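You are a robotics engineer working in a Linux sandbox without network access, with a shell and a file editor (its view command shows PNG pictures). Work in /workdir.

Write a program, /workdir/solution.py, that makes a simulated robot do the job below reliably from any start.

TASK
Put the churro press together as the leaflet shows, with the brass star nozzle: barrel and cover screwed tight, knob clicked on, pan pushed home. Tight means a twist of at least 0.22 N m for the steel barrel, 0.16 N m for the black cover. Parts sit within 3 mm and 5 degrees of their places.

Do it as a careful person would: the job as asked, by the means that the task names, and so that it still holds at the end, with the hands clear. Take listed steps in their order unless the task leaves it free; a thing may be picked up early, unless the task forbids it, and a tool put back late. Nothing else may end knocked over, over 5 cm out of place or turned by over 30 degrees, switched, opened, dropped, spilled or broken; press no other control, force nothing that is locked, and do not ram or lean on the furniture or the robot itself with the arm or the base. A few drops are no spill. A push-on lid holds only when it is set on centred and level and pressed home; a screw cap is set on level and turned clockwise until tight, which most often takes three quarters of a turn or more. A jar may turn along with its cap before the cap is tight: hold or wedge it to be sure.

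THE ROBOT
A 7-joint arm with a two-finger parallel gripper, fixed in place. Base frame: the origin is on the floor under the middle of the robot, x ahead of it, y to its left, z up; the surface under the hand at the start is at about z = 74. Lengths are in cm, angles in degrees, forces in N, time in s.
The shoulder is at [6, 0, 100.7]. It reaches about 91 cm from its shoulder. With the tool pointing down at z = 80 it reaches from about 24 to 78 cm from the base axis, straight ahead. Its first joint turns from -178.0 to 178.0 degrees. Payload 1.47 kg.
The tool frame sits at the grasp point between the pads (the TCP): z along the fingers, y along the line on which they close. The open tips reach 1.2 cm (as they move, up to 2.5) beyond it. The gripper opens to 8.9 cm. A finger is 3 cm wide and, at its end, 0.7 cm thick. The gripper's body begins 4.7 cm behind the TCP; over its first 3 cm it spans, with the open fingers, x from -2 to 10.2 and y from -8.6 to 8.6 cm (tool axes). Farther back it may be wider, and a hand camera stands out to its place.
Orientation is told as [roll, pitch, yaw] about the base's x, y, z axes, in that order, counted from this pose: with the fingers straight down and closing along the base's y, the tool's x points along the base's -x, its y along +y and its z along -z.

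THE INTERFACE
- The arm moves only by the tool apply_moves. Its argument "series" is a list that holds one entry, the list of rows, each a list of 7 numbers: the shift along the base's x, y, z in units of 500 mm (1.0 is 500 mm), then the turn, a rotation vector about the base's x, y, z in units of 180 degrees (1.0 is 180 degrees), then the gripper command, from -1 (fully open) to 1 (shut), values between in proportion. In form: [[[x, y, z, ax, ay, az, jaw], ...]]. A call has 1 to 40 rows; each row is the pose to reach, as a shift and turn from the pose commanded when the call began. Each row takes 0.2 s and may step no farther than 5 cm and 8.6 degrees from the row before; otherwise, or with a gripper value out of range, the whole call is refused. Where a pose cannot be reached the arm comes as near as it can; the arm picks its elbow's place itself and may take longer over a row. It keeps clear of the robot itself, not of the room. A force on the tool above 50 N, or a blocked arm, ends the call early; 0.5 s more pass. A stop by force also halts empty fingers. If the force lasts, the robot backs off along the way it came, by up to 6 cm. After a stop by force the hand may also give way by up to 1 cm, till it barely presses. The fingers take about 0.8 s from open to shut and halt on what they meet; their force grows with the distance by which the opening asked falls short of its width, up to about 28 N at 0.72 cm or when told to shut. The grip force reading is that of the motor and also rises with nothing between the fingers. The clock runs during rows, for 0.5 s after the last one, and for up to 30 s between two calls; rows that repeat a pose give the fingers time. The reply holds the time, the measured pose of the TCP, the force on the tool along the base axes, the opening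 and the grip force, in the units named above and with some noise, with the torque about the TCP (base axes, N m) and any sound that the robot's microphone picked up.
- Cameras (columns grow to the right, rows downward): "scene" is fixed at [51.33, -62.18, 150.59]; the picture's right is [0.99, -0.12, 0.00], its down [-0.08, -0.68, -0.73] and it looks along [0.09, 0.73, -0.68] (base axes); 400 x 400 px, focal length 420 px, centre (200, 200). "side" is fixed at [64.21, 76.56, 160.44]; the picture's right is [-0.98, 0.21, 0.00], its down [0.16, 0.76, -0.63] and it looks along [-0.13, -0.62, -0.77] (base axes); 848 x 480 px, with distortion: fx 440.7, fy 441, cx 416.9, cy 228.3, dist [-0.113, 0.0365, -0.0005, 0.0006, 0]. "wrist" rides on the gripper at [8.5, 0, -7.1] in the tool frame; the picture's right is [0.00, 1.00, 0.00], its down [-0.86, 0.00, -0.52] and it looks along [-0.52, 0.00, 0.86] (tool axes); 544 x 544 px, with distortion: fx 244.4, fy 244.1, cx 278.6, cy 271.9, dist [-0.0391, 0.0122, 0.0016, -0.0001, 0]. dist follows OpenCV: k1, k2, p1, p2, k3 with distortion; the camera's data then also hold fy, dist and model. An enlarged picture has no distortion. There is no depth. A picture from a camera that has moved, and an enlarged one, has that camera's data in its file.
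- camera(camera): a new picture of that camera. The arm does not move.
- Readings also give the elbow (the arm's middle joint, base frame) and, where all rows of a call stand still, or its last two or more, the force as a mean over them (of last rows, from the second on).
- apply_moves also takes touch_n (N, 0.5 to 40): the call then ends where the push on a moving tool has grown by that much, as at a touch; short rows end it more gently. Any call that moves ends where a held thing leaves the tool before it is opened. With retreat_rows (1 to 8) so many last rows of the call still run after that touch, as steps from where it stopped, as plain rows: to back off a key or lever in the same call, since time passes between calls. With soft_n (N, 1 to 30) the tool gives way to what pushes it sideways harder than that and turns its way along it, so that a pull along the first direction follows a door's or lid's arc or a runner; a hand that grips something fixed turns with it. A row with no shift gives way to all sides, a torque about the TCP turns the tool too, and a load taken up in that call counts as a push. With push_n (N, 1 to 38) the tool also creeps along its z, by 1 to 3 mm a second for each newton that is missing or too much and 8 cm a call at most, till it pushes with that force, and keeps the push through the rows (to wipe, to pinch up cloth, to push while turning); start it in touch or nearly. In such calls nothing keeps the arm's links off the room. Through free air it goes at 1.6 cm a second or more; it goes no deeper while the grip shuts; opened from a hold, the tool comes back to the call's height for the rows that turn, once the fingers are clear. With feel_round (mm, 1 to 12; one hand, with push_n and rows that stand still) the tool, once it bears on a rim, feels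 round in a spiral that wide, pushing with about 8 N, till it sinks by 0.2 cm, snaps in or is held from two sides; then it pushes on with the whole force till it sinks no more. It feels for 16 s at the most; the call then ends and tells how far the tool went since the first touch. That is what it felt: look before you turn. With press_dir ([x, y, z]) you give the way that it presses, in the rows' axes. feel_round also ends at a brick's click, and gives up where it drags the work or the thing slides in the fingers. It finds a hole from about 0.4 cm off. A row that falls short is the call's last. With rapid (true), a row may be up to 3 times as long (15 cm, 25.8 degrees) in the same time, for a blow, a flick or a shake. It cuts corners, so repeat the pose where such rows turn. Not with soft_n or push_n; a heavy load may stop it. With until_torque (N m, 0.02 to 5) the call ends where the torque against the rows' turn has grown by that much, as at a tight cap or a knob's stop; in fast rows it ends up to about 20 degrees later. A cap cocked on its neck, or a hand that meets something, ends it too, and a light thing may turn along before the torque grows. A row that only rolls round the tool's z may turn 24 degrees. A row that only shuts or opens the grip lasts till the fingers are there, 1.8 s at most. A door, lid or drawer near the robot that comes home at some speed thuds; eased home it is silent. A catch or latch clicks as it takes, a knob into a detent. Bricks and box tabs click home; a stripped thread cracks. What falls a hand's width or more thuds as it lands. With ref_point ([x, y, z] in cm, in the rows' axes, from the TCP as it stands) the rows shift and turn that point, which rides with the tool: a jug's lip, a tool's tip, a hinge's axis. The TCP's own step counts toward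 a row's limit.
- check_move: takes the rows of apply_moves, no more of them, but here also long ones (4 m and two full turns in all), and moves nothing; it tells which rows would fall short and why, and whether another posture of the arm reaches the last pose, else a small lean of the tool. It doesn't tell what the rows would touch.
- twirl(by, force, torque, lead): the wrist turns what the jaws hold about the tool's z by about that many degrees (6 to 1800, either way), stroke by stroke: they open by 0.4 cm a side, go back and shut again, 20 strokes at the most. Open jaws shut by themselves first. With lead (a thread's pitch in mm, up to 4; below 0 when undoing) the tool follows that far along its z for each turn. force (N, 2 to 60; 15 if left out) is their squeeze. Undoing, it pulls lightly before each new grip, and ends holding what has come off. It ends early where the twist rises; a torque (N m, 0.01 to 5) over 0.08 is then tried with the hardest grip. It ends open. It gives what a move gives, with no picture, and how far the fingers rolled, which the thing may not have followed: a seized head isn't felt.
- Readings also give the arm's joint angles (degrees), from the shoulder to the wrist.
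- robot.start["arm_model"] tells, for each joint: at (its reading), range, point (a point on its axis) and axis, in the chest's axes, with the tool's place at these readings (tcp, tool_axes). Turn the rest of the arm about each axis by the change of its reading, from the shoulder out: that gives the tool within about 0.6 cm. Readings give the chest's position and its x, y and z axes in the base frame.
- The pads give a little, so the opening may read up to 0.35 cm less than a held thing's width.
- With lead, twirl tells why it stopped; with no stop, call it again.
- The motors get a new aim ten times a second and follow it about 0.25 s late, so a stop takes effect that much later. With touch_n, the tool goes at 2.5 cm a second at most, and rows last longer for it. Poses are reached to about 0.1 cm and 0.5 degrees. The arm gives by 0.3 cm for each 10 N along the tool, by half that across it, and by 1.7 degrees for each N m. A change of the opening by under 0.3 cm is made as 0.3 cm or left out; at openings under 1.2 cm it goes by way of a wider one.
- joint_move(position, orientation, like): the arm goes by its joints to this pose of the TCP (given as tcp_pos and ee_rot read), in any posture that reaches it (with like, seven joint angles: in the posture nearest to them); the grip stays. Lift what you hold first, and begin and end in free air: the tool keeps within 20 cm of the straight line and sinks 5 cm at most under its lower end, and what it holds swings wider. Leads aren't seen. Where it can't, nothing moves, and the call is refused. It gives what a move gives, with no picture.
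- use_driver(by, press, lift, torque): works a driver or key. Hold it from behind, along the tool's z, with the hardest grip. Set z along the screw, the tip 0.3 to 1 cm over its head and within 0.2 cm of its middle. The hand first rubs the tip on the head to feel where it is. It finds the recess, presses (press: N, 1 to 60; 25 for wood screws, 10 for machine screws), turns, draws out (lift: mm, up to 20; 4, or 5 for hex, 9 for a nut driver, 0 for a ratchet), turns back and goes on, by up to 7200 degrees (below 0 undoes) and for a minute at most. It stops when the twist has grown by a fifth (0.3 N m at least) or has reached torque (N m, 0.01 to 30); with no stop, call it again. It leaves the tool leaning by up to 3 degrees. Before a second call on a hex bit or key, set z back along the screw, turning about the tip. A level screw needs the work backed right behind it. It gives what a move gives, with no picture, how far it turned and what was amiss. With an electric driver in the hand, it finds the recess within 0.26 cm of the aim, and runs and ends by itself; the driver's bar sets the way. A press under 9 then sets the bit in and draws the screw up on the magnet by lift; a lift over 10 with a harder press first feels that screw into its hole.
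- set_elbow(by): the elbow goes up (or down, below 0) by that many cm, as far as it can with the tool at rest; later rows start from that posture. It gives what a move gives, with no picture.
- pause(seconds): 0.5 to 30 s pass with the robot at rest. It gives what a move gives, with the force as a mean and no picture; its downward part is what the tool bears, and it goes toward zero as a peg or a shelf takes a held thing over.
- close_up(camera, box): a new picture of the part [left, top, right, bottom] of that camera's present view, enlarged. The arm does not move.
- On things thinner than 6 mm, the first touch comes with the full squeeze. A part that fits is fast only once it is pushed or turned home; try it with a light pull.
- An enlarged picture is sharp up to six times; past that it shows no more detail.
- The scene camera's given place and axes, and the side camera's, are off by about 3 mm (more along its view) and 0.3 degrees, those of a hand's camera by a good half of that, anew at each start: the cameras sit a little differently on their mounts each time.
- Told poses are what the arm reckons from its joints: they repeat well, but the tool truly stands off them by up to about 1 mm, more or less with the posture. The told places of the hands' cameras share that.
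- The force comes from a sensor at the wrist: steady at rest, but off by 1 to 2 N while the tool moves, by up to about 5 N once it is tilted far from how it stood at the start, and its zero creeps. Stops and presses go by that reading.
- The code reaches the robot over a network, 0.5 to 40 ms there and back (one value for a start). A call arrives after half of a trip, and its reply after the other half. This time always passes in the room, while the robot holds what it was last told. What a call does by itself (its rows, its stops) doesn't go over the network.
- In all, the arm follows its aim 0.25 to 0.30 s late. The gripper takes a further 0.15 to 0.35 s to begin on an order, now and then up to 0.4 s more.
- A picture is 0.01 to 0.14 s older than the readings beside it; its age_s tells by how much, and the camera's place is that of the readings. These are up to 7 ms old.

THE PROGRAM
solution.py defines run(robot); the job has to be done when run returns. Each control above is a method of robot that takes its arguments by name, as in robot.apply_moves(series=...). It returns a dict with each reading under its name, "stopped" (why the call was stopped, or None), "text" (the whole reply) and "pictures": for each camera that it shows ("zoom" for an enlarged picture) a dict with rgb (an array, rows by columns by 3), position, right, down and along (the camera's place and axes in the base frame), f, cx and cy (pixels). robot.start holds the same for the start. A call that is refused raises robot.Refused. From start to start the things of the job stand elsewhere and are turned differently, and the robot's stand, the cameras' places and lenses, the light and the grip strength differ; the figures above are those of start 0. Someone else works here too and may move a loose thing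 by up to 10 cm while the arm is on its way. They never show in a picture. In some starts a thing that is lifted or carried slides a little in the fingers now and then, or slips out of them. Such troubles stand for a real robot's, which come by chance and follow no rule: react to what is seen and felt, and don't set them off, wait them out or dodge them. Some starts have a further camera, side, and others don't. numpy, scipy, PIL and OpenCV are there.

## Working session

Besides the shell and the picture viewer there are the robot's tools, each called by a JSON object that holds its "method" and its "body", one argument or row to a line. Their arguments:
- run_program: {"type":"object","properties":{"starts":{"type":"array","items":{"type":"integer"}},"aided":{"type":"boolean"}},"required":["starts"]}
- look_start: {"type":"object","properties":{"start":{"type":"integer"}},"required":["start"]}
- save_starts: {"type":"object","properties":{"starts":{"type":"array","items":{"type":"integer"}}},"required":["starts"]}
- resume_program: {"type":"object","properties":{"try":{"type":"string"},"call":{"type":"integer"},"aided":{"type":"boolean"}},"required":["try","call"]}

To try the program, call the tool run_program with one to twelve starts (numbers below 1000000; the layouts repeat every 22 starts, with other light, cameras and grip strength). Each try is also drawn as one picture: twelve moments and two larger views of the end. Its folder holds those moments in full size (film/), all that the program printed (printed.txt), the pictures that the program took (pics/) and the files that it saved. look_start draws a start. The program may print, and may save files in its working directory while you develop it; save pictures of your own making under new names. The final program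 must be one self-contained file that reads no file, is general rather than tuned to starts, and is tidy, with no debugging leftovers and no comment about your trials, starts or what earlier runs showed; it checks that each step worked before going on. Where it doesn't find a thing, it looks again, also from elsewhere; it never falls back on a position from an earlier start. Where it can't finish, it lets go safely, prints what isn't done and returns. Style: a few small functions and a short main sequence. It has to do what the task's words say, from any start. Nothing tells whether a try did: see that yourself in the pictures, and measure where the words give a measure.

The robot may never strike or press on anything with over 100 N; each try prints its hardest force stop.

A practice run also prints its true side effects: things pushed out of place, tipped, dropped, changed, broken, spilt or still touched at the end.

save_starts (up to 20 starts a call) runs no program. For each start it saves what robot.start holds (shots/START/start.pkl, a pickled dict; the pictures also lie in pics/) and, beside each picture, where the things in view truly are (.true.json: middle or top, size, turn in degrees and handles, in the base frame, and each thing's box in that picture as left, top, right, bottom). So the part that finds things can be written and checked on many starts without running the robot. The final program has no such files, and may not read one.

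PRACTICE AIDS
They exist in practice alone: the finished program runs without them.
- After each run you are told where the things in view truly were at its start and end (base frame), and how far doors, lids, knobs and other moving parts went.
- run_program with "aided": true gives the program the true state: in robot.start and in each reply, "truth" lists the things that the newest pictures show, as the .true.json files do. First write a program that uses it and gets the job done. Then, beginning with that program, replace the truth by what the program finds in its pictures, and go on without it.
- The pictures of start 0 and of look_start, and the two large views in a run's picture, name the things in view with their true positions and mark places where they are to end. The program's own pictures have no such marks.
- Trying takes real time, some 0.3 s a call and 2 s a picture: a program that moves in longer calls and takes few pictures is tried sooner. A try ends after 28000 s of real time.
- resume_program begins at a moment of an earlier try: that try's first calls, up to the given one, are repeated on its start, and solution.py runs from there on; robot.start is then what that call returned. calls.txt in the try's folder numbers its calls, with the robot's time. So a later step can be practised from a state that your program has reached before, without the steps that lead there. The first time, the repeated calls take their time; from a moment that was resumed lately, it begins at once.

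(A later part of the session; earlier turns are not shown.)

```bash
cd /workdir; mkdir -p v; python3 -c "
import pickle, json, numpy as np, cv2
ims=[]
for i in range(22):
    s=pickle.load(open(f'shots/{i}/start.pkl','rb'))
    im=s['pictures']['scene']['rgb'][:,:,::-1].copy()
    cv2.putText(im,str(i),(5,20),0,0.7,(0,255,255),2)
    ims.append(im)
ims+= [np.zeros_like(ims[0])]*2
cv2.imwrite('v/scenes_a.png',np.vstack([np.hstack(ims[r*4:r*4+4]) for r in range(3)]))
cv2.imwrite('v/scenes_b.png',np.vstack([np.hstack(ims[r*4:r*4+4]) for r in range(3,6)]))
for i in range(40):
    T={}
    for c in ['scene','wrist','side']:
        for t in json.load(open(f'shots/{i}/pics/000_{c}.true.json'))['things']: T[t['name']]=t
    print('start',i)
    if i<23:
      for n,t in sorted(T.items()): print('   ',n,t['centre'],t['size'],t['yaw'],t['tilt'],t['foot_top_z'], {k:v for k,v in t.items() if k not in ('name','centre','size','yaw','tilt','foot_top_z','box')} or '')
"
```

```text
start 0
    black cover [68.2, -5.4, 74.8] [5.8, 5.8, 1.7] -55.0 0 [74.0, 75.7] 
    brass star nozzle [55.3, 50.2, 75.6] [4.3, 4.3, 3.2] 137.0 0 [74.0, 77.2] 
    nozzle block [58.0, 32.0, 75.3] [14.0, 5.6, 2.6] -90.0 0 [74.0, 76.6] 
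    orange gasket [76.7, 12.5, 74.5] [5.2, 5.2, 1.0] 154.0 0 [74.0, 75.0] 
    plain steel nozzle [58.0, 28.2, 76.0] [4.3, 4.3, 3.2] -90.0 0 [74.4, 77.6] 
    red knob [48.1, 19.0, 75.1] [2.2, 2.2, 2.2] -101.0 0 [74.0, 76.2] 
    steel barrel [70.1, 24.2, 76.8] [6.0, 6.0, 9.5] -139.0 94 [73.5, 80.1] 
    steel drip pan [55.4, -7.2, 74.9] [5.4, 10.5, 1.8] -111.0 0 [74.0, 75.8] 
    white plunger [59.1, -27.2, 80.5] [4.2, 4.2, 13.1] -50.0 0 [74.0, 87.1] 
    wooden palm disc [55.0, 19.8, 74.7] [5.4, 5.4, 1.4] 4.0 0 [74.0, 75.4] 
start 1
    black cover [45.1, -6.0, 74.8] [5.8, 5.8, 1.7] -82.0 0 [74.0, 75.7] 
    brass star nozzle [47.3, 22.4, 75.6] [4.3, 4.3, 3.2] -85.0 0 [74.0, 77.2] 
    orange gasket [81.3, 12.5, 74.5] [5.2, 5.2, 1.0] 65.0 0 [74.0, 75.0] 
    plain steel nozzle [63.0, 33.2, 76.0] [4.3, 4.3, 3.2] -90.0 0 [74.4, 77.6] 
    red knob [65.6, -25.8, 75.1] [2.2, 2.2, 2.2] 30.0 0 [74.0, 76.2] 
    steel barrel [74.4, 37.8, 76.8] [6.0, 6.0, 9.5] 72.0 94 [73.5, 80.1] 
    steel drip pan [68.6, -1.8, 74.9] [5.4, 10.5, 1.8] 93.0 0 [74.0, 75.8] 
    white plunger [53.8, 6.1, 80.5] [4.2, 4.2, 13.1] 155.0 0 [74.0, 87.1] 
    wooden palm disc [82.0, 21.2, 74.7] [5.4, 5.4, 1.4] -84.0 0 [74.0, 75.4] 
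start 2
    black cover [40.8, -17.9, 74.8] [5.8, 5.8, 1.7] -37.0 0 [74.0, 75.7] 
    brass star nozzle [79.7, 27.8, 75.6] [4.3, 4.3, 3.2] 100.0 0 [74.0, 77.2] 
    nozzle block [58.0, 22.0, 75.3] [14.0, 5.6, 2.6] -90.0 0 [74.0, 76.6] 
    orange gasket [81.6, 9.3, 74.5] [5.2, 5.2, 1.0] 123.0 0 [74.0, 75.0] 
    plain steel nozzle [58.0, 18.2, 76.0] [4.3, 4.3, 3.2] -90.0 0 [74.4, 77.6] 
    red knob [48.6, 2.6, 75.1] [2.2, 2.2, 2.2] -76.0 0 [74.0, 76.2] 
    steel barrel [68.1, 15.3, 76.8] [6.0, 6.0, 9.5] 159.0 94 [73.5, 80.1] 
    steel drip pan [47.7, -36.3, 74.9] [5.4, 10.5, 1.8] 115.0 0 [74.0, 75.8] 
    white plunger [63.7, -20.1, 80.5] [4.2, 4.2, 13.1] -114.0 0 [74.0, 87.1] 
    wooden palm disc [53.1, -16.8, 74.7] [5.4, 5.4, 1.4] 164.0 0 [74.0, 75.4] 
start 3
    black cover [79.4, 1.5, 74.8] [5.8, 5.8, 1.7] 79.0 0 [74.0, 75.7] 
    brass star nozzle [46.9, 23.0, 75.6] [4.3, 4.3, 3.2] -72.0 0 [74.0, 77.2] 
    orange gasket [65.1, 50.2, 74.5] [5.2, 5.2, 1.0] 46.0 0 [74.0, 75.0] 
    red knob [59.3, -23.2, 75.1] [2.2, 2.2, 2.2] 157.0 0 [74.0, 76.2] 
    steel barrel [65.4, 36.4, 76.8] [6.0, 6.0, 9.5] -91.0 94 [73.5, 80.1] 
    steel drip pan [68.3, -6.5, 74.9] [5.4, 10.5, 1.8] 16.0 0 [74.0, 75.8] 
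    white plunger [69.3, 24.2, 80.5] [4.2, 4.2, 13.1] -170.0 0 [74.0, 87.1] 
    wooden palm disc [44.2, -6.0, 74.7] [5.4, 5.4, 1.4] 124.0 0 [74.0, 75.4] 
start 4
    black cover [74.5, -16.4, 74.8] [5.8, 5.8, 1.7] -74.0 0 [74.0, 75.7] 
    brass star nozzle [60.3, 29.3, 75.6] [4.3, 4.3, 3.2] 57.0 0 [74.0, 77.2] 
    orange gasket [74.0, 3.2, 74.5] [5.2, 5.2, 1.0] -47.0 0 [74.0, 75.0] 
    red knob [70.8, 9.9, 75.1] [2.2, 2.2, 2.2] -3.0 0 [74.0, 76.2] 
    steel barrel [73.4, 43.0, 76.8] [6.0, 6.0, 9.5] -8.0 94 [73.5, 80.1] 
    steel drip pan [56.4, -2.8, 74.9] [5.4, 10.5, 1.8] 149.0 0 [74.0, 75.8] 
    white plunger [81.1, 25.8, 80.5] [4.2, 4.2, 13.1] -134.0 0 [74.0, 87.1] 
    wooden palm disc [52.5, 9.7, 74.7] [5.4, 5.4, 1.4] 170.0 0 [74.0, 75.4] 
start 5
    black cover [77.2, -6.4, 74.8] [5.8, 5.8, 1.7] 11.0 0 [74.0, 75.7] 
    brass star nozzle [38.0, 13.3, 75.6] [4.3, 4.3, 3.2] 3.0 0 [74.0, 77.2] 
    orange gasket [67.1, -8.8, 74.5] [5.2, 5.2, 1.0] 107.0 0 [74.0, 75.0] 
    red knob [59.0, -19.2, 75.1] [2.2, 2.2, 2.2] 76.0 0 [74.0, 76.2] 
    steel barrel [74.1, 17.3, 76.8] [6.0, 6.0, 9.5] -38.0 94 [73.5, 80.1] 
    steel drip pan [56.6, -32.5, 74.9] [5.4, 10.5, 1.8] 86.0 0 [74.0, 75.8] 
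    white plunger [77.7, -17.6, 80.5] [4.2, 4.2, 13.1] -34.0 0 [74.0, 87.1] 
    wooden palm disc [52.2, -6.3, 74.7] [5.4, 5.4, 1.4] 114.0 0 [74.0, 75.4] 
start 6
    black cover [57.1, -7.5, 74.8] [5.8, 5.8, 1.7] 108.0 0 [74.0, 75.7] 
    brass star nozzle [59.5, 6.4, 76.2] [4.3, 4.3, 3.2] -152.0 0 [74.6, 77.8] 
    orange gasket [73.4, 18.9, 74.5] [5.2, 5.2, 1.0] -154.0 0 [74.0, 75.0] 
    plain steel nozzle [58.0, 23.2, 76.0] [4.3, 4.3, 3.2] -90.0 0 [74.4, 77.6] 
    red knob [74.3, -21.0, 75.1] [2.2, 2.2, 2.2] -136.0 0 [74.0, 76.2] 
    steel barrel [69.2, 35.0, 76.8] [6.0, 6.0, 9.5] 62.0 94 [73.5, 80.1] 
    steel drip pan [78.6, -32.7, 74.9] [5.4, 10.5, 1.8] 104.0 0 [74.0, 75.8] 
    white plunger [66.4, -12.7, 80.5] [4.2, 4.2, 13.1] -144.0 0 [74.0, 87.1] 
    wooden palm disc [75.9, 9.2, 74.7] [5.4, 5.4, 1.4] 78.0 0 [74.0, 75.4] 
start 7
    black cover [66.5, -39.2, 74.8] [5.8, 5.8, 1.7] 100.0 0 [74.0, 75.7] 
    brass star nozzle [57.3, 39.6, 75.6] [4.3, 4.3, 3.2] -38.0 0 [74.0, 77.2] 
    nozzle block [58.0, 22.0, 75.3] [14.0, 5.6, 2.6] -90.0 0 [74.0, 76.6] 
    orange gasket [47.2, 25.1, 74.5] [5.2, 5.2, 1.0] -72.0 0 [74.0, 75.0] 
    plain steel nozzle [58.0, 18.2, 76.0] [4.3, 4.3, 3.2] -90.0 0 [74.4, 77.6] 
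    red knob [52.8, -20.8, 75.1] [2.2, 2.2, 2.2] 59.0 0 [74.0, 76.2] 
    steel barrel [74.4, 23.9, 76.8] [6.0, 6.0, 9.5] 56.0 94 [73.5, 80.1] 
    steel drip pan [55.7, -34.1, 74.9] [5.4, 10.5, 1.8] 46.0 0 [74.0, 75.8] 
    white plunger [69.6, -15.9, 80.5] [4.2, 4.2, 13.1] 61.0 0 [74.0, 87.1] 
    wooden palm disc [69.8, -24.5, 74.7] [5.4, 5.4, 1.4] -138.0 0 [74.0, 75.4] 
start 8
    black cover [49.3, 10.6, 74.8] [5.8, 5.8, 1.7] -110.0 0 [74.0, 75.7] 
    brass star nozzle [65.1, 14.1, 76.2] [4.3, 4.3, 3.2] 178.0 0 [74.6, 77.8] 
    nozzle block [63.0, 37.0, 75.3] [14.0, 5.6, 2.6] -90.0 0 [74.0, 76.6] 
    orange gasket [79.4, 1.0, 74.5] [5.2, 5.2, 1.0] 22.0 0 [74.0, 75.0] 
    plain steel nozzle [63.0, 33.2, 76.0] [4.3, 4.3, 3.2] -90.0 0 [74.4, 77.6] 
    red knob [55.1, -13.0, 75.1] [2.2, 2.2, 2.2] -88.0 0 [74.0, 76.2] 
    steel barrel [78.7, 39.1, 76.8] [6.0, 6.0, 9.5] 149.0 94 [73.5, 80.1] 
    steel drip pan [67.7, 0.9, 74.9] [5.4, 10.5, 1.8] 100.0 0 [74.0, 75.8] 
    white plunger [69.4, -17.3, 80.5] [4.2, 4.2, 13.1] 110.0 0 [74.0, 87.1] 
    wooden palm disc [54.9, 25.0, 74.7] [5.4, 5.4, 1.4] 86.0 0 [74.0, 75.4] 
start 9
    black cover [75.6, 11.8, 74.8] [5.8, 5.8, 1.7] -100.0 0 [74.0, 75.7] 
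    brass star nozzle [65.4, 10.5, 75.5] [4.3, 4.3, 3.2] 11.0 59 [72.2, 78.8] 
    orange gasket [68.7, 2.2, 74.5] [5.2, 5.2, 1.0] 171.0 0 [74.0, 75.0] 
    plain steel nozzle [58.0, 38.2, 76.0] [4.3, 4.3, 3.2] -90.0 0 [74.4, 77.6] 
    red knob [48.1, -18.5, 75.1] [2.2, 2.2, 2.2] 109.0 0 [74.0, 76.2] 
    steel barrel [68.8, 57.8, 76.8] [6.0, 6.0, 9.5] -172.0 94 [73.5, 80.1] 
    steel drip pan [43.6, -4.7, 74.9] [5.4, 10.5, 1.8] -56.0 0 [74.0, 75.8] 
    white plunger [74.4, -24.7, 80.5] [4.2, 4.2, 13.1] -177.0 0 [74.0, 87.1] 
    wooden palm disc [54.8, 0.6, 74.7] [5.4, 5.4, 1.4] -64.0 0 [74.0, 75.4] 
start 10
    black cover [45.6, 0.7, 74.8] [5.8, 5.8, 1.7] 17.0 0 [74.0, 75.7] 
    brass star nozzle [55.5, 11.0, 76.2] [4.3, 4.3, 3.2] 86.0 0 [74.6, 77.8] 
    orange gasket [72.4, 36.3, 74.5] [5.2, 5.2, 1.0] 148.0 0 [74.0, 75.0] 
    red knob [47.1, 10.2, 75.1] [2.2, 2.2, 2.2] 38.0 0 [74.0, 76.2] 
    steel barrel [63.8, 49.0, 76.8] [6.0, 6.0, 9.5] -165.0 94 [73.5, 80.1] 
    steel drip pan [54.1, -15.2, 74.9] [5.4, 10.5, 1.8] -16.0 0 [74.0, 75.8] 
    white plunger [65.3, -4.4, 80.5] [4.2, 4.2, 13.1] 19.0 0 [74.0, 87.1] 
    wooden palm disc [71.9, -20.8, 74.7] [5.4, 5.4, 1.4] 170.0 0 [74.0, 75.4] 
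start 11
    black cover [65.6, -5.1, 74.8] [5.8, 5.8, 1.7] 107.0 0 [74.0, 75.7] 
    brass star nozzle [48.6, 34.3, 75.6] [4.3, 4.3, 3.2] 25.0 0 [74.0, 77.2] 
    orange gasket [76.1, 18.6, 74.5] [5.2, 5.2, 1.0] -154.0 0 [74.0, 75.0] 
    red knob [77.0, -2.4, 75.1] [2.2, 2.2, 2.2] -104.0 0 [74.0, 76.2] 
    steel barrel [72.0, 34.7, 76.8] [6.0, 6.0, 9.5] 105.0 94 [73.5, 80.1] 
    steel drip pan [67.2, -25.9, 74.9] [5.4, 10.5, 1.8] 98.0 0 [74.0, 75.8] 
    white plunger [62.5, -17.9, 80.5] [4.2, 4.2, 13.1] -118.0 0 [74.0, 87.1] 
    wooden palm disc [43.4, 1.7, 74.7] [5.4, 5.4, 1.4] -170.0 0 [74.0, 75.4] 
start 12
    black cover [71.6, -17.2, 74.8] [5.8, 5.8, 1.7] 143.0 0 [74.0, 75.7] 
    brass star nozzle [81.3, 26.4, 75.6] [4.3, 4.3, 3.2] 179.0 0 [74.0, 77.2] 
    nozzle block [58.0, 22.0, 75.3] [14.0, 5.6, 2.6] -90.0 0 [74.0, 76.6] 
    orange gasket [46.6, 6.3, 74.5] [5.2, 5.2, 1.0] -65.0 0 [74.0, 75.0] 
    plain steel nozzle [58.0, 18.2, 76.0] [4.3, 4.3, 3.2] -90.0 0 [74.4, 77.6] 
    red knob [57.1, -21.1, 75.1] [2.2, 2.2, 2.2] 10.0 0 [74.0, 76.2] 
    steel barrel [51.1, 35.6, 76.8] [6.0, 6.0, 9.5] 97.0 94 [73.5, 80.1] 
    steel drip pan [70.7, -30.0, 74.9] [5.4, 10.5, 1.8] -179.0 0 [74.0, 75.8] 
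    white plunger [71.2, 19.9, 80.5] [4.2, 4.2, 13.1] 155.0 0 [74.0, 87.1] 
    wooden palm disc [44.4, -7.3, 74.7] [5.4, 5.4, 1.4] 4.0 0 [74.0, 75.4] 
start 13
    black cover [59.9, -15.7, 74.8] [5.8, 5.8, 1.7] 89.0 0 [74.0, 75.7] 
    brass star nozzle [42.9, 9.8, 75.6] [4.3, 4.3, 3.2] -113.0 0 [74.0, 77.2] 
    nozzle block [58.0, 32.0, 75.3] [14.0, 5.6, 2.6] -90.0 0 [74.0, 76.6] 
    orange gasket [57.9, -2.4, 74.5] [5.2, 5.2, 1.0] 171.0 0 [74.0, 75.0] 
    plain steel nozzle [58.0, 28.2, 76.0] [4.3, 4.3, 3.2] -90.0 0 [74.4, 77.6] 
    red knob [60.4, -9.7, 75.1] [2.2, 2.2, 2.2] 30.0 0 [74.0, 76.2] 
    steel barrel [61.1, 49.7, 76.8] [6.0, 6.0, 9.5] -169.0 94 [73.5, 80.1] 
    steel drip pan [68.8, -6.8, 74.9] [5.4, 10.5, 1.8] 16.0 0 [74.0, 75.8] 
    white plunger [80.8, 11.1, 80.5] [4.2, 4.2, 13.1] -83.0 0 [74.0, 87.1] 
    wooden palm disc [61.1, -30.5, 74.7] [5.4, 5.4, 1.4] 72.0 0 [74.0, 75.4] 
start 14
    black cover [55.3, -23.1, 74.8] [5.8, 5.8, 1.7] -94.0 0 [74.0, 75.7] 
    brass star nozzle [83.7, 32.0, 75.6] [4.3, 4.3, 3.2] -26.0 0 [74.0, 77.2] 
    nozzle block [58.0, 32.0, 75.3] [14.0, 5.6, 2.6] -90.0 0 [74.0, 76.6] 
    orange gasket [78.8, 7.0, 74.5] [5.2, 5.2, 1.0] -43.0 0 [74.0, 75.0] 
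    plain steel nozzle [58.0, 28.2, 76.0] [4.3, 4.3, 3.2] -90.0 0 [74.4, 77.6] 
    red knob [49.1, 1.7, 75.1] [2.2, 2.2, 2.2] 9.0 0 [74.0, 76.2] 
    steel barrel [38.3, 15.6, 76.8] [6.0, 6.0, 9.5] 19.0 94 [73.5, 80.1] 
    steel drip pan [70.4, -19.4, 74.9] [5.4, 10.5, 1.8] 60.0 0 [74.0, 75.8] 
    white plunger [63.0, -5.9, 80.5] [4.2, 4.2, 13.1] 143.0 0 [74.0, 87.1] 
    wooden palm disc [75.4, -5.0, 74.7] [5.4, 5.4, 1.4] 34.0 0 [74.0, 75.4] 
start 15
    black cover [47.6, 0.5, 74.8] [5.8, 5.8, 1.7] -73.0 0 [74.0, 75.7] 
    brass star nozzle [67.2, 34.0, 75.6] [4.3, 4.3, 3.2] 180.0 0 [74.0, 77.2] 
    nozzle block [58.0, 32.0, 75.3] [14.0, 5.6, 2.6] -90.0 0 [74.0, 76.6] 
    orange gasket [45.2, 10.0, 74.5] [5.2, 5.2, 1.0] -122.0 0 [74.0, 75.0] 
    plain steel nozzle [58.0, 28.2, 76.0] [4.3, 4.3, 3.2] -90.0 0 [74.4, 77.6] 
    red knob [52.6, -19.2, 75.1] [2.2, 2.2, 2.2] -70.0 0 [74.0, 76.2] 
    steel barrel [76.0, 43.3, 76.8] [6.0, 6.0, 9.5] 4.0 94 [73.5, 80.1] 
    steel drip pan [75.4, -17.6, 74.9] [5.4, 10.5, 1.8] -62.0 0 [74.0, 75.8] 
    white plunger [46.3, -20.7, 80.5] [4.2, 4.2, 13.1] -60.0 0 [74.0, 87.1] 
    wooden palm disc [61.9, -20.2, 74.7] [5.4, 5.4, 1.4] 79.0 0 [74.0, 75.4] 
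start 16
    black cover [52.2, 0.1, 74.8] [5.8, 5.8, 1.7] -173.0 0 [74.0, 75.7] 
    brass star nozzle [56.1, 44.9, 75.6] [4.3, 4.3, 3.2] -13.0 0 [74.0, 77.2] 
    nozzle block [58.0, 32.0, 75.3] [14.0, 5.6, 2.6] -90.0 0 [74.0, 76.6] 
    orange gasket [72.9, 24.6, 74.5] [5.2, 5.2, 1.0] -45.0 0 [74.0, 75.0] 
    plain steel nozzle [58.0, 28.2, 76.0] [4.3, 4.3, 3.2] -90.0 0 [74.4, 77.6] 
    red knob [76.2, 6.5, 75.1] [2.2, 2.2, 2.2] -143.0 0 [74.0, 76.2] 
    steel barrel [69.0, 35.0, 76.8] [6.0, 6.0, 9.5] 168.0 94 [73.5, 80.1] 
    steel drip pan [74.6, -18.8, 74.9] [5.4, 10.5, 1.8] -68.0 0 [74.0, 75.8] 
    white plunger [66.7, -4.7, 80.5] [4.2, 4.2, 13.1] 97.0 0 [74.0, 87.1] 
    wooden palm disc [79.3, -2.5, 74.7] [5.4, 5.4, 1.4] 91.0 0 [74.0, 75.4] 
start 17
    black cover [76.2, -12.3, 74.8] [5.8, 5.8, 1.7] 89.0 0 [74.0, 75.7] 
    brass star nozzle [69.8, 27.0, 75.6] [4.3, 4.3, 3.2] -98.0 0 [74.0, 77.2] 
    nozzle block [58.0, 27.0, 75.3] [14.0, 5.6, 2.6] -90.0 0 [74.0, 76.6] 
    orange gasket [64.7, -11.8, 74.5] [5.2, 5.2, 1.0] 163.0 0 [74.0, 75.0] 
    plain steel nozzle [58.0, 23.2, 76.0] [4.3, 4.3, 3.2] -90.0 0 [74.4, 77.6] 
    red knob [76.2, 9.2, 75.1] [2.2, 2.2, 2.2] -175.0 0 [74.0, 76.2] 
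    steel barrel [65.3, 42.0, 76.8] [6.0, 6.0, 9.5] -177.0 94 [73.5, 80.1] 
    steel drip pan [66.4, -35.9, 74.9] [5.4, 10.5, 1.8] 160.0 0 [74.0, 75.8] 
    white plunger [78.8, 15.6, 80.5] [4.2, 4.2, 13.1] 121.0 0 [74.0, 87.1] 
    wooden palm disc [51.6, -7.2, 74.7] [5.4, 5.4, 1.4] -78.0 0 [74.0, 75.4] 
start 18
    black cover [75.1, -3.2, 74.8] [5.8, 5.8, 1.7] 4.0 0 [74.0, 75.7] 
    brass star nozzle [55.2, 47.2, 75.6] [4.3, 4.3, 3.2] 29.0 0 [74.0, 77.2] 
    orange gasket [48.5, 26.0, 74.5] [5.2, 5.2, 1.0] 117.0 0 [74.0, 75.0] 
    plain steel nozzle [58.0, 28.2, 76.0] [4.3, 4.3, 3.2] -90.0 0 [74.4, 77.6] 
    red knob [60.1, -21.3, 75.1] [2.2, 2.2, 2.2] 106.0 0 [74.0, 76.2] 
    steel barrel [67.3, 25.5, 76.8] [6.0, 6.0, 9.5] -70.0 94 [73.5, 80.1] 
    steel drip pan [68.6, -25.1, 74.9] [5.4, 10.5, 1.8] 13.0 0 [74.0, 75.8] 
    white plunger [65.5, -3.2, 80.5] [4.2, 4.2, 13.1] -177.0 0 [74.0, 87.1] 
    wooden palm disc [60.7, -13.9, 74.7] [5.4, 5.4, 1.4] 80.0 0 [74.0, 75.4] 
start 19
    black cover [44.6, -19.6, 74.8] [5.8, 5.8, 1.7] 129.0 0 [74.0, 75.7] 
    brass star nozzle [56.9, 9.9, 76.2] [4.3, 4.3, 3.2] -11.0 0 [74.6, 77.8] 
    orange gasket [78.6, 7.6, 74.5] [5.2, 5.2, 1.0] 69.0 0 [74.0, 75.0] 
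    red knob [63.1, -24.0, 75.1] [2.2, 2.2, 2.2] -122.0 0 [74.0, 76.2] 
    steel barrel [69.5, 22.0, 76.8] [6.0, 6.0, 9.5] -93.0 94 [73.5, 80.1] 
    steel drip pan [72.6, -20.8, 74.9] [5.4, 10.5, 1.8] -157.0 0 [74.0, 75.8] 
    white plunger [60.8, -18.0, 80.5] [4.2, 4.2, 13.1] -100.0 0 [74.0, 87.1] 
    wooden palm disc [63.5, -8.8, 74.7] [5.4, 5.4, 1.4] 154.0 0 [74.0, 75.4] 
start 20
    black cover [76.7, -6.4, 74.8] [5.8, 5.8, 1.7] 141.0 0 [74.0, 75.7] 
    brass star nozzle [65.1, 9.1, 76.2] [4.3, 4.3, 3.2] -67.0 0 [74.6, 77.8] 
    orange gasket [83.8, 9.9, 74.5] [5.2, 5.2, 1.0] -9.0 0 [74.0, 75.0] 
    red knob [79.1, -17.9, 75.1] [2.2, 2.2, 2.2] 127.0 0 [74.0, 76.2] 
    steel barrel [47.4, 21.7, 76.8] [6.0, 6.0, 9.5] -131.0 94 [73.5, 80.1] 
    steel drip pan [59.8, -32.2, 74.9] [5.4, 10.5, 1.8] -105.0 0 [74.0, 75.8] 
    white plunger [50.3, 2.6, 80.5] [4.2, 4.2, 13.1] -107.0 0 [74.0, 87.1] 
    wooden palm disc [54.6, -12.5, 74.7] [5.4, 5.4, 1.4] 133.0 0 [74.0, 75.4] 
start 21
    black cover [48.6, -21.6, 74.8] [5.8, 5.8, 1.7] -105.0 0 [74.0, 75.7] 
    brass star nozzle [64.5, 37.9, 75.6] [4.3, 4.3, 3.2] -21.0 0 [74.0, 77.2] 
    orange gasket [57.6, -16.8, 74.5] [5.2, 5.2, 1.0] 142.0 0 [74.0, 75.0] 
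    red knob [63.6, -39.7, 75.1] [2.2, 2.2, 2.2] 142.0 0 [74.0, 76.2] 
    steel barrel [67.1, 27.0, 76.8] [6.0, 6.0, 9.5] 110.0 94 [73.5, 80.1] 
    steel drip pan [76.0, -13.6, 74.9] [5.4, 10.5, 1.8] -1.0 0 [74.0, 75.8] 
    white plunger [70.7, -25.2, 80.5] [4.2, 4.2, 13.1] -157.0 0 [74.0, 87.1] 
    wooden palm disc [77.6, -3.6, 74.7] [5.4, 5.4, 1.4] -6.0 0 [74.0, 75.4] 
start 22
    black cover [68.2, -5.4, 74.8] [5.8, 5.8, 1.7] -55.0 0 [74.0, 75.7] 
    brass star nozzle [55.3, 50.2, 75.6] [4.3, 4.3, 3.2] 137.0 0 [74.0, 77.2] 
    nozzle block [58.0, 32.0, 75.3] [14.0, 5.6, 2.6] -90.0 0 [74.0, 76.6] 
    orange gasket [76.7, 12.5, 74.5] [5.2, 5.2, 1.0] 154.0 0 [74.0, 75.0] 
    plain steel nozzle [58.0, 28.2, 76.0] [4.3, 4.3, 3.2] -90.0 0 [74.4, 77.6] 
    red knob [48.1, 19.0, 75.1] [2.2, 2.2, 2.2] -101.0 0 [74.0, 76.2] 
    steel barrel [70.1, 24.2, 76.8] [6.0, 6.0, 9.5] -139.0 94 [73.5, 80.1] 
    steel drip pan [55.4, -7.2, 74.9] [5.4, 10.5, 1.8] -111.0 0 [74.0, 75.8] 
    white plunger [59.1, -27.2, 80.5] [4.2, 4.2, 13.1] -50.0 0 [74.0, 87.1] 
    wooden palm disc [55.0, 19.8, 74.7] [5.4, 5.4, 1.4] 4.0 0 [74.0, 75.4] 
start 23
start 24
start 25
start 26
start 27
start 28
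start 29
start 30
start 31
start 32
start 33
start 34
start 35
start 36
start 37
start 38
start 39
```

View /workdir/v/scenes_a.png

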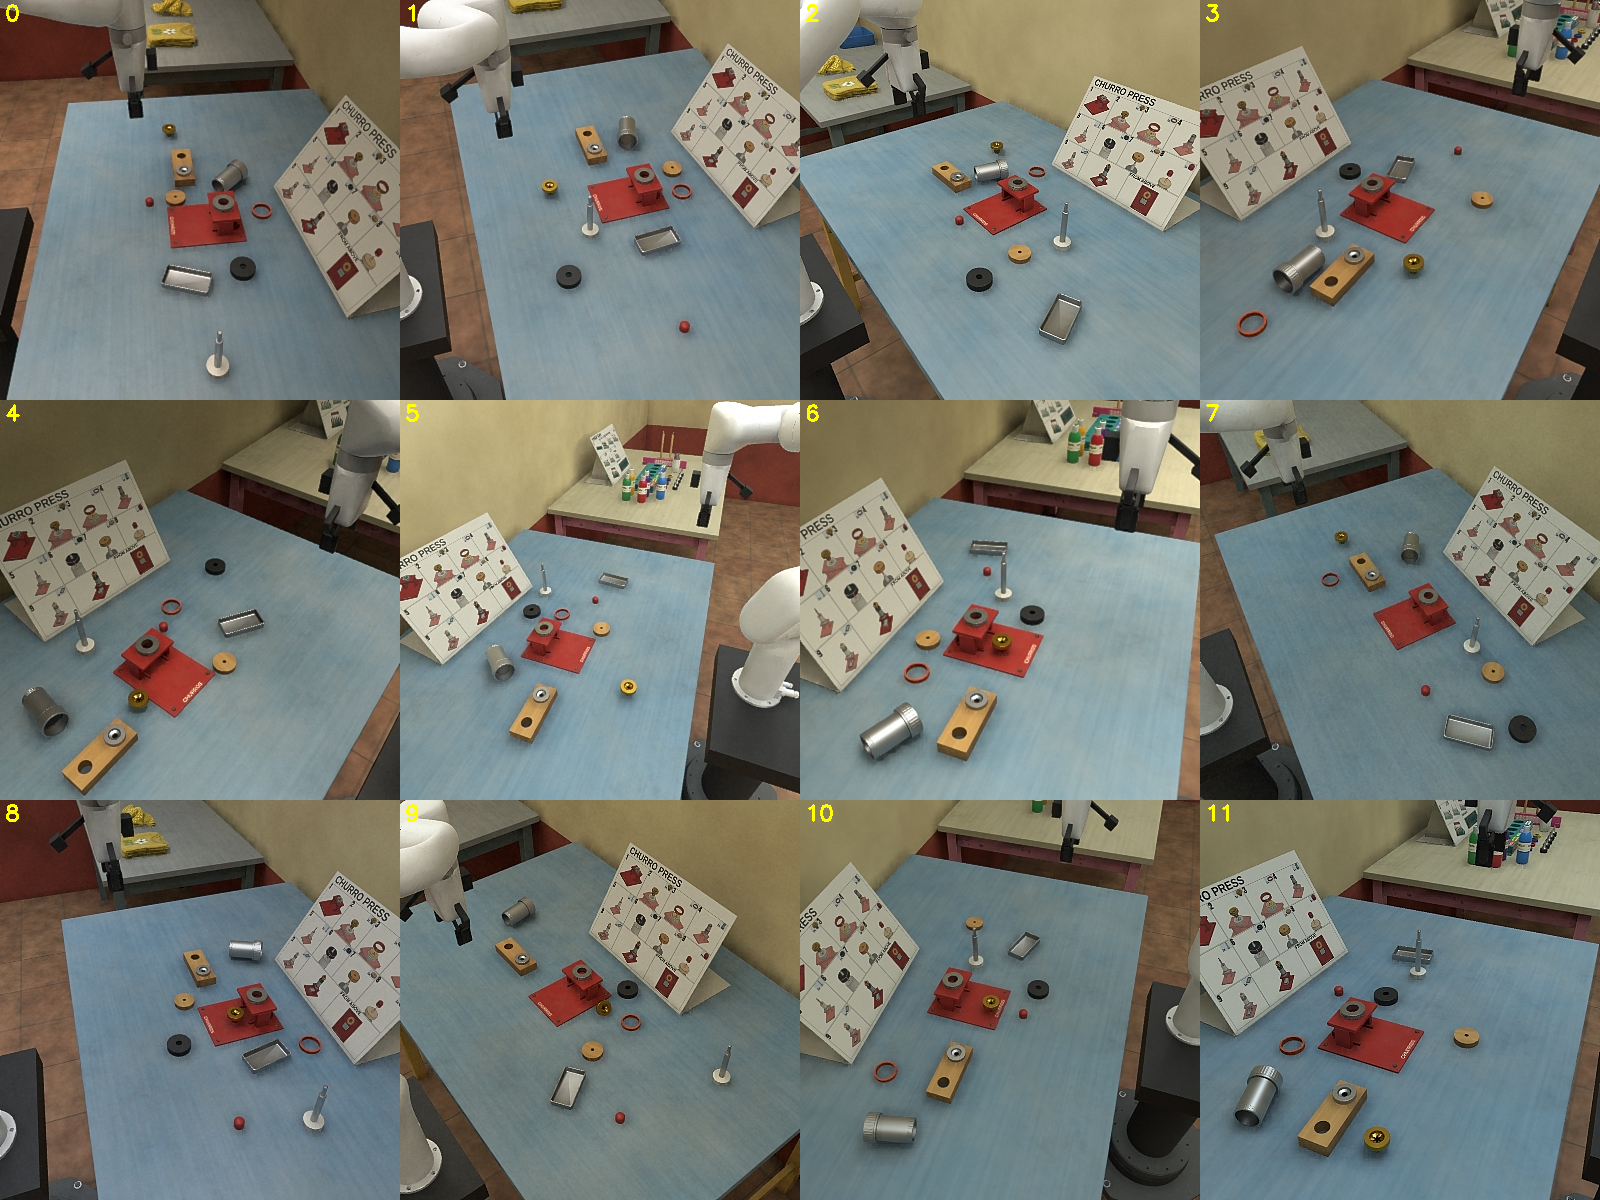

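```bash
cd /workdir; cat > lib0.py <<'EOF'
import numpy as np, cv2, pickle
from scipy.spatial.transform import Rotation as Rot
R0=np.diag([-1.,1.,-1.])
def rot_of(r): return Rot.from_euler('xyz',r['ee_rot'],degrees=True).as_matrix()@R0
def project(p,P):
    P=np.atleast_2d(P)-p['position']
    x=P@p['right']/(P@p['along']); y=P@p['down']/(P@p['along'])
    if p.get('dist') is not None:
        k1,k2,p1,p2,k3=p['dist']; r2=x*x+y*y; g=1+k1*r2+k2*r2*r2+k3*r2**3
        x,y=x*g+2*p1*x*y+p2*(r2+2*x*x), y*g+p1*(r2+2*y*y)+2*p2*x*y
    return np.c_[p['cx']+p['f']*x,p['cy']+p.get('fy',p['f'])*y]
def save(name,p):
    cv2.imwrite(name+'.png',p['rgb'][:,:,::-1]); pickle.dump(p,open(name+'.pkl','wb'))
class Arm:
    def __init__(s,robot):
        s.robot=robot; s.r=robot.start; s.p=np.array(s.r['tcp_pos']); s.R=rot_of(s.r); s.jaw=-1
    def go(s,p,R=None,jaw=None,**kw):
        R=s.R if R is None else R
        if jaw is not None: s.jaw=jaw
        d=np.array(p)-s.p; w=Rot.from_matrix(R@s.R.T).as_rotvec(degrees=True)
        n=int(max(1,np.ceil(np.linalg.norm(d)/4),np.ceil(np.linalg.norm(w)/8)))
        rows=[list(d*i/n/50)+list(w*i/n/180)+[s.jaw] for i in range(1,n+1)]
        s.r=s.robot.apply_moves(series=[rows+[rows[-1]]],**kw); s.p=np.array(p,float); s.R=R
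        print(s.r['text']); return s.r
def ori(roll=0,pitch=0,yaw=0): return Rot.from_euler('xyz',[roll,pitch,yaw],degrees=True).as_matrix()@R0
EOF
cat lib0.py > solution.py; cat >> solution.py <<'EOF'
def run(robot):
    a=Arm(robot)
    print(robot.start.get('truth'))
    r=a.go([60,8,105],ori(0,-75,0))
    print(list(r.keys()), list(r['pictures']))
    save('leaf',robot.camera(camera='wrist')['pictures']['wrist'])
    for i,box in enumerate([[100,60,450,410],[120,100,290,270],[260,100,430,270],[120,230,290,400],[260,230,430,400]]):
        save(f'leafz{i}',robot.close_up(camera='wrist',box=box)['pictures']['zoom'])
EOF
```

```text
(no output)
```

{"method": "run_program", "body": {
  "starts": [0],
  "aided": true
}}

```text
start 0: the program ran to its end; ended at 4 s after 7 calls; force stops 0; side effects: none; picture: runs/003_start0/film.png
truly, at the start (base frame, cm): brass star nozzle middle [55.3, 50.2, 75.6], turned 137.0 degrees; orange gasket middle [76.7, 12.5, 74.5], turned 154.0 degrees; white plunger middle [59.1, -27.2, 80.5], turned -50.0 degrees; wooden palm disc middle [55.0, 19.8, 74.7], turned 4.0 degrees; steel drip pan middle [55.4, -7.2, 74.9], turned -111.0 degrees; steel barrel middle [70.1, 24.2, 76.8], turned -139.0 degrees; black cover middle [68.2, -5.4, 74.8], turned -55.0 degrees; red knob middle [48.1, 19.0, 75.1], turned -101.0 degrees; plain steel nozzle middle [58.0, 28.2, 76.0], turned -90.0 degrees; nozzle block middle [58.0, 32.0, 75.3], turned -90.0 degrees
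truly, at the end (base frame, cm): brass star nozzle middle [55.3, 50.2, 75.6], turned 137.0 degrees; orange gasket middle [76.7, 12.5, 74.5], turned 154.0 degrees; white plunger middle [59.1, -27.2, 80.5], turned -50.0 degrees; wooden palm disc middle [55.0, 19.8, 74.7], turned 4.0 degrees; steel drip pan middle [55.4, -7.2, 74.9], turned -111.0 degrees; steel barrel middle [70.1, 24.2, 76.8], turned -139.0 degrees; black cover middle [68.2, -5.4, 74.8], turned -55.0 degrees; red knob middle [48.1, 19.0, 75.1], turned -101.0 degrees; plain steel nozzle middle [58.0, 28.2, 76.0], turned -90.0 degrees; nozzle block middle [58.0, 32.0, 75.3], turned -90.0 degrees; leaflet middle [94.1, 1.9, 87.3], turned -83.0 degrees
[{'name': 'brass star nozzle', 'centre': [55.3, 50.2, 75.6], 'size': [4.3, 4.3, 3.2], 'yaw': 137.0, 'tilt': 0, 'foot_top_z': [74.0, 77.2]}, {'name': 'orange gasket', 'centre': [76.7, 12.5, 74.5], 'size': [5.2, 5.2, 1.0], 'yaw': 154.0, 'tilt': 0, 'foot_top_z': [74.0, 75.0]}, {'name': 'white plunger', 'centre': [59.1, -27.2, 80.5], 'size': [4.2, 4.2, 13.1], 'yaw': -50.0, 'tilt': 0, 'foot_top_z': [74.0, 87.1]}, {'name': 'wooden palm disc', 'centre': [55.0, 19.8, 74.7], 'size': [5.4, 5.4, 1.4], 'yaw': 4.0, 'tilt': 0, 'foot_top_z': [74.0, 75.4]}, {'name': 'steel drip pan', 'centre': [55.4, -7.2, 74.9], 'size': [5.4, 10.5, 1.8], 'yaw': -111.0, 'tilt': 0, 'foot_top_z': [74.0, 75.8]}, {'name': 'steel barrel', 'centre': [70.1, 24.2, 76.8], 'size': [6.0, 6.0, 9.5], 'yaw': -139.0, 'tilt': 94, 'foot_top_z': [73.5, 80.1]}, {'name': 'black cover', 'centre': [68.2, -5.4, 74.8], 'size': [5.8, 5.8, 1.7], 'yaw': -55.0, 'tilt': 0, 'foot_top_z': [74.0, 75.7]}, {'name': 'red knob', 'centre': [48.1, 19.0, 75.1], 'size': [2.2, 2.2, 2.2], 'yaw': -101.0, 'tilt': 0, 'foot_top_z': [74.0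, 76.2]}, {'name': 'plain steel nozzle', 'centre': [58.0, 28.2, 76.0], 'size': [4.3, 4.3, 3.2], 'yaw': -90.0, 'tilt': 0, 'foot_top_z': [74.4, 77.6]}, {'name': 'nozzle block', 'centre': [58.0, 32.0, 75.3], 'size': [14.0, 5.6, 2.6], 'yaw': -90.0, 'tilt': 0, 'foot_top_z': [74.0, 76.6]}]
time: 3.4
tcp_pos: [59.99, 8.03, 104.92]
ee_rot: [0.0, -74.8, 0.1]
ft_force: [1.4, -1.2, -0.3]
ft_torque: [0.05, 0.02, 0.18]
finger_gap: 8.88
gripper_force: 0.2
joint angles: [-84.3, -43.4, 79.2, 148.8, -23.8, -45.9, -122.5]
elbow: [9.2, 19.8, 122.71]
joints allow a turn about the tool's z of: [360.0, -130.0]
chest position: [-0.01, -0.0, 100.7]
chest axes: [[1.0, 0.0, 0.0], [0.0, 1.0, 0.0], [0.0, 0.0, 1.0]]
['stopped', 'text', 'time', 'tcp_pos', 'ee_rot', 'ft_force', 'ft_torque', 'finger_gap', 'gripper_force', 'joint angles', 'elbow', "joints allow a turn about the tool's z of", 'chest position', 'chest axes', 'truth', 'pictures'] []
```

```bash
cd /workdir; ls -R runs | head -60; cat runs/003_start0/calls.txt
```

```text
runs:
003_start0

runs/003_start0:
calls.txt
film
film.png
leaf.pkl
leaf.png
leafz0.pkl
leafz0.png
leafz1.pkl
leafz1.png
leafz2.pkl
leafz2.png
leafz3.pkl
leafz3.png
leafz4.pkl
leafz4.png
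pics
printed.txt
solution.py

runs/003_start0/film:
00_0s.png
01_0s.png
02_0s.png
03_0s.png
04_0s.png
05_0s.png
06_4s.png
07_4s.png
08_4s.png
09_4s.png
10_4s.png
11_4s.png

runs/003_start0/pics:
000_scene.json
000_scene.png
000_side.json
000_side.png
000_wrist.json
000_wrist.png
002_wrist.json
002_wrist.png
003_zoom.json
003_zoom.png
004_zoom.json
004_zoom.png
005_zoom.json
005_zoom.png
006_zoom.json
006_zoom.png
007_zoom.json
007_zoom.png
1 3.4 s apply_moves
2 3.4 s camera
3 3.5 s close_up
4 3.5 s close_up
5 3.5 s close_up
6 3.6 s close_up
7 3.7 s close_up
```

View /workdir/runs/003_start0/film.png

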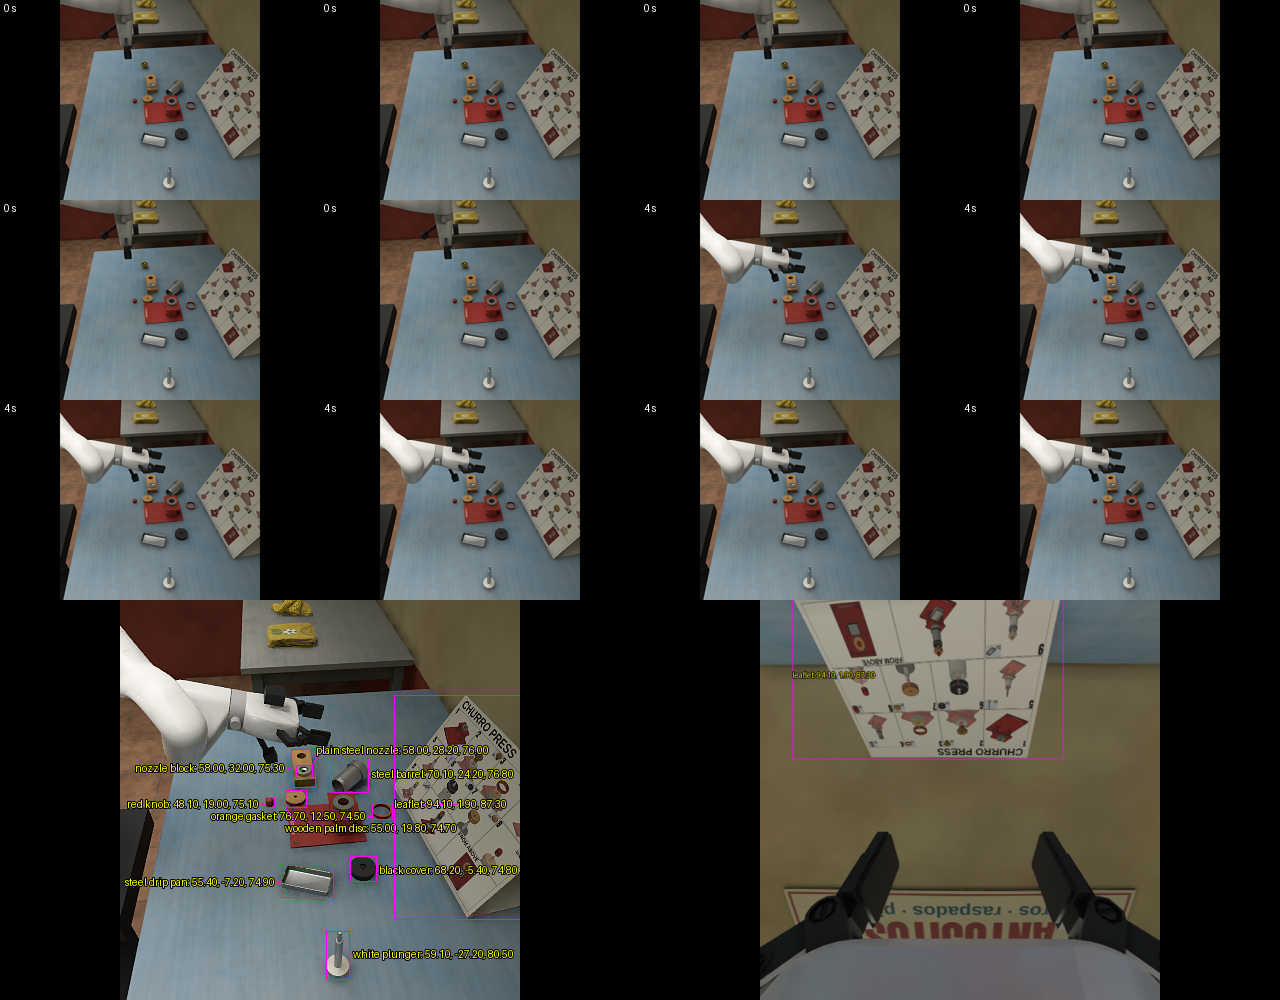

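```bash
cd /workdir; cat >> lib0.py <<'EOF'
CAM=np.array([8.5,0,-7.1]); CAMA=np.array([-0.52,0,0.854])
def look(a,target,dist,R):
    c=np.array(target)-dist*(R@CAMA)
    a.go(c-R@CAM,R)
    return a.robot.camera(camera='wrist')['pictures']['wrist']
def zoom(robot,p,P,rad,cam='wrist'):
    u=project(p,P)[0]; d=np.linalg.norm(np.array(P)-p['position']); h=p['f']*rad/d
    return robot.close_up(camera=cam,box=[int(u[0]-h),int(u[1]-h),int(u[0]+h),int(u[1]+h)])['pictures']['zoom']
EOF
cat lib0.py > solution.py; cat >> solution.py <<'EOF'
def run(robot):
    a=Arm(robot)
    T={t['name']:np.array(t['centre']) for t in robot.start['truth']}
    p=look(a,[94.1,1.9,85.3],36,ori(0,-25,-7))
    save('leaf',p)
    c=np.array([94.1,1.9,87.3]); u=np.array([0.12,0.99,0]); w=np.array([0.5,-0.06,0.86])
    for i in range(3):
        for j in range(4):
            save(f'leaf_{i}{j}',zoom(robot,p,c+u*(15-10*j)+w*(7.5-9.5*i),6.5))
    a.go([50,10,105],ori())
    T['stand']=np.array([66,10,79])
    for n in ['stand','steel barrel','orange gasket','black cover','steel drip pan','white plunger','wooden palm disc','red knob','brass star nozzle','plain steel nozzle']:
        p=look(a,T[n],26,ori())
        save(n.replace(' ','_'),zoom(robot,p,T[n],{'stand':11,'steel barrel':7,'steel drip pan':7,'white plunger':8}.get(n,4)))
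EOF
```

```text
(no output)
```

{"method": "run_program", "body": {
  "starts": [0],
  "aided": true
}}

```text
start 0: the program ran to its end; ended at 26 s after 45 calls; force stops 0; side effects: none; picture: runs/004_start0/film.png
truly, at the start (base frame, cm): brass star nozzle middle [55.3, 50.2, 75.6], turned 137.0 degrees; orange gasket middle [76.7, 12.5, 74.5], turned 154.0 degrees; white plunger middle [59.1, -27.2, 80.5], turned -50.0 degrees; wooden palm disc middle [55.0, 19.8, 74.7], turned 4.0 degrees; steel drip pan middle [55.4, -7.2, 74.9], turned -111.0 degrees; steel barrel middle [70.1, 24.2, 76.8], turned -139.0 degrees; black cover middle [68.2, -5.4, 74.8], turned -55.0 degrees; red knob middle [48.1, 19.0, 75.1], turned -101.0 degrees; plain steel nozzle middle [58.0, 28.2, 76.0], turned -90.0 degrees; nozzle block middle [58.0, 32.0, 75.3], turned -90.0 degrees
truly, at the end (base frame, cm): brass star nozzle middle [55.3, 50.2, 75.6], turned 137.0 degrees; orange gasket middle [76.7, 12.5, 74.5], turned 154.0 degrees; white plunger middle [59.1, -27.2, 80.5], turned -50.0 degrees; wooden palm disc middle [55.0, 19.8, 74.7], turned 4.0 degrees; steel drip pan middle [55.4, -7.2, 74.9], turned -111.0 degrees; steel barrel middle [70.1, 24.2, 76.8], turned -139.0 degrees; black cover middle [68.2, -5.4, 74.8], turned -55.0 degrees; red knob middle [48.1, 19.0, 75.1], turned -101.0 degrees; plain steel nozzle middle [58.0, 28.2, 76.0], turned -90.0 degrees; nozzle block middle [58.0, 32.0, 75.3], turned -90.0 degrees
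.0, 0.0], [0.0, 0.0, 1.0]]
time: 14.4
tcp_pos: [50.35, -7.21, 90.0]
ee_rot: [0.0, 0.1, 0.0]
ft_force: [0.1, 0.0, -0.2]
ft_torque: [-0.01, 0.03, 0.0]
finger_gap: 8.88
gripper_force: 0.0
joint angles: [-93.7, 14.6, 87.4, 127.0, -18.2, 53.8, -175.4]
elbow: [10.7, -7.91, 129.0]
joints allow a turn about the tool's z of: [360.0, -30.0]
chest position: [-0.01, -0.0, 100.7]
chest axes: [[1.0, 0.0, 0.0], [0.0, 1.0, 0.0], [0.0, 0.0, 1.0]]
time: 16.6
tcp_pos: [54.1, -27.21, 95.6]
ee_rot: [0.1, 0.0, -0.1]
ft_force: [0.2, 0.0, -0.1]
ft_torque: [0.0, 0.04, 0.0]
finger_gap: 8.88
gripper_force: 0.0
joint angles: [-88.8, 56.1, 90.3, 93.8, -56.0, 88.2, -175.3]
elbow: [11.79, -24.2, 117.09]
joints allow a turn about the tool's z of: [360.0, 0.0]
chest position: [-0.01, -0.0, 100.7]
chest axes: [[1.0, 0.0, 0.0], [0.0, 1.0, 0.0], [0.0, 0.0, 1.0]]
time: 19.9
tcp_pos: [49.97, 19.84, 89.83]
ee_rot: [0.2, 0.2, -0.1]
ft_force: [0.2, -0.1, 0.2]
ft_torque: [0.02, 0.03, 0.0]
finger_gap: 8.88
gripper_force: 0.0
joint angles: [-50.2, 44.5, 88.0, 117.0, -48.0, 69.7, -121.8]
elbow: [23.3, -12.51, 121.48]
joints allow a turn about the tool's z of: [320.0, -60.0]
chest position: [-0.01, -0.0, 100.7]
chest axes: [[1.0, 0.0001, 0.0], [-0.0001, 1.0, 0.0], [0.0, 0.0, 1.0]]
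time: 21.2
tcp_pos: [43.08, 19.0, 90.23]
ee_rot: [0.2, 0.1, -0.1]
ft_force: [0.1, 0.3, -0.2]
ft_torque: [-0.04, 0.02, 0.0]
finger_gap: 8.88
gripper_force: 0.1
joint angles: [-64.0, 44.2, 101.4, 130.7, -47.0, 68.6, -117.0]
elbow: [19.2, -15.41, 122.38]
joints allow a turn about the tool's z of: [320.0, -70.0]
chest position: [-0.01, -0.0, 100.7]
chest axes: [[1.0, 0.0, 0.0], [0.0, 1.0, 0.0], [0.0, 0.0, 1.0]]
time: 23.9
tcp_pos: [50.29, 50.24, 90.66]
ee_rot: [0.0, 0.0, -0.1]
ft_force: [0.2, 0.3, 0.1]
ft_torque: [-0.03, 0.04, -0.01]
finger_gap: 8.88
gripper_force: 0.1
joint angles: [19.2, 59.2, 61.4, 59.5, -49.2, 84.5, -111.3]
elbow: [29.5, 13.1, 113.49]
joints allow a turn about the tool's z of: [300.0, -60.0]
chest position: [-0.01, -0.0, 100.7]
chest axes: [[1.0, 0.0001, 0.0], [-0.0001, 1.0, 0.0], [0.0, 0.0, 1.0]]
time: 26.1
tcp_pos: [52.95, 28.18, 91.1]
ee_rot: [0.1, -0.1, -0.1]
ft_force: [0.1, 0.4, 0.2]
ft_torque: [-0.06, 0.02, -0.01]
finger_gap: 8.88
gripper_force: 0.1
joint angles: [-27.7, 44.1, 76.1, 101.0, -45.1, 72.4, -119.9]
elbow: [27.21, -5.4, 120.91]
joints allow a turn about the tool's z of: [320.0, -60.0]
chest position: [-0.01, -0.0, 100.7]
chest axes: [[1.0, -0.0001, 0.0], [0.0001, 1.0, 0.0], [0.0, 0.0, 1.0]]
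```

```bash
cd /workdir; cat > mont.py <<'EOF'
import sys, cv2, numpy as np
# usage: mont.py out cols size [rot] files...
out,cols,size=sys.argv[1],int(sys.argv[2]),int(sys.argv[3]); fs=sys.argv[4:]
rot=fs[0]=='rot'
if rot: fs=fs[1:]
ims=[]
for f in fs:
    im=cv2.imread(f)
    if im is None: continue
    if rot: im=im[::-1,::-1]
    s=size/max(im.shape[:2]); im=cv2.resize(im,None,fx=s,fy=s,interpolation=cv2.INTER_AREA if s<1 else cv2.INTER_CUBIC)
    c=np.zeros((size,size,3),np.uint8); c[:im.shape[0],:im.shape[1]]=im[:size,:size]
    cv2.putText(c,f.split('/')[-1][:-4],(3,12),0,0.42,(0,255,255),1); ims.append(c)
while len(ims)%cols: ims.append(np.zeros_like(ims[0]))
cv2.imwrite(out,np.vstack([np.hstack(ims[i:i+cols]) for i in range(0,len(ims),cols)]))
EOF
d=runs/004_start0; python3 mont.py v/leaf.png 4 440 rot $d/leaf_??.png; python3 mont.py v/parts.png 4 420 rot $d/{stand,steel_barrel,orange_gasket,black_cover,steel_drip_pan,white_plunger,wooden_palm_disc,red_knob,brass_star_nozzle,plain_steel_nozzle,leaf}.png; python3 -c "
import cv2;print(cv2.imread('$d/stand.png').shape)"; cat $d/pics/003_zoom.json
```

```text
(544, 544, 3)
{"position": [64.3, 5.48, 105.2], "right": [0.1232, 0.9924, -0.0003], "down": [0.5541, -0.0685, 0.8297], "along": [0.8232, -0.1024, -0.5583], "f": 1574.4, "cx": -422.5, "cy": -153.2, "age_s": 0.04}
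```

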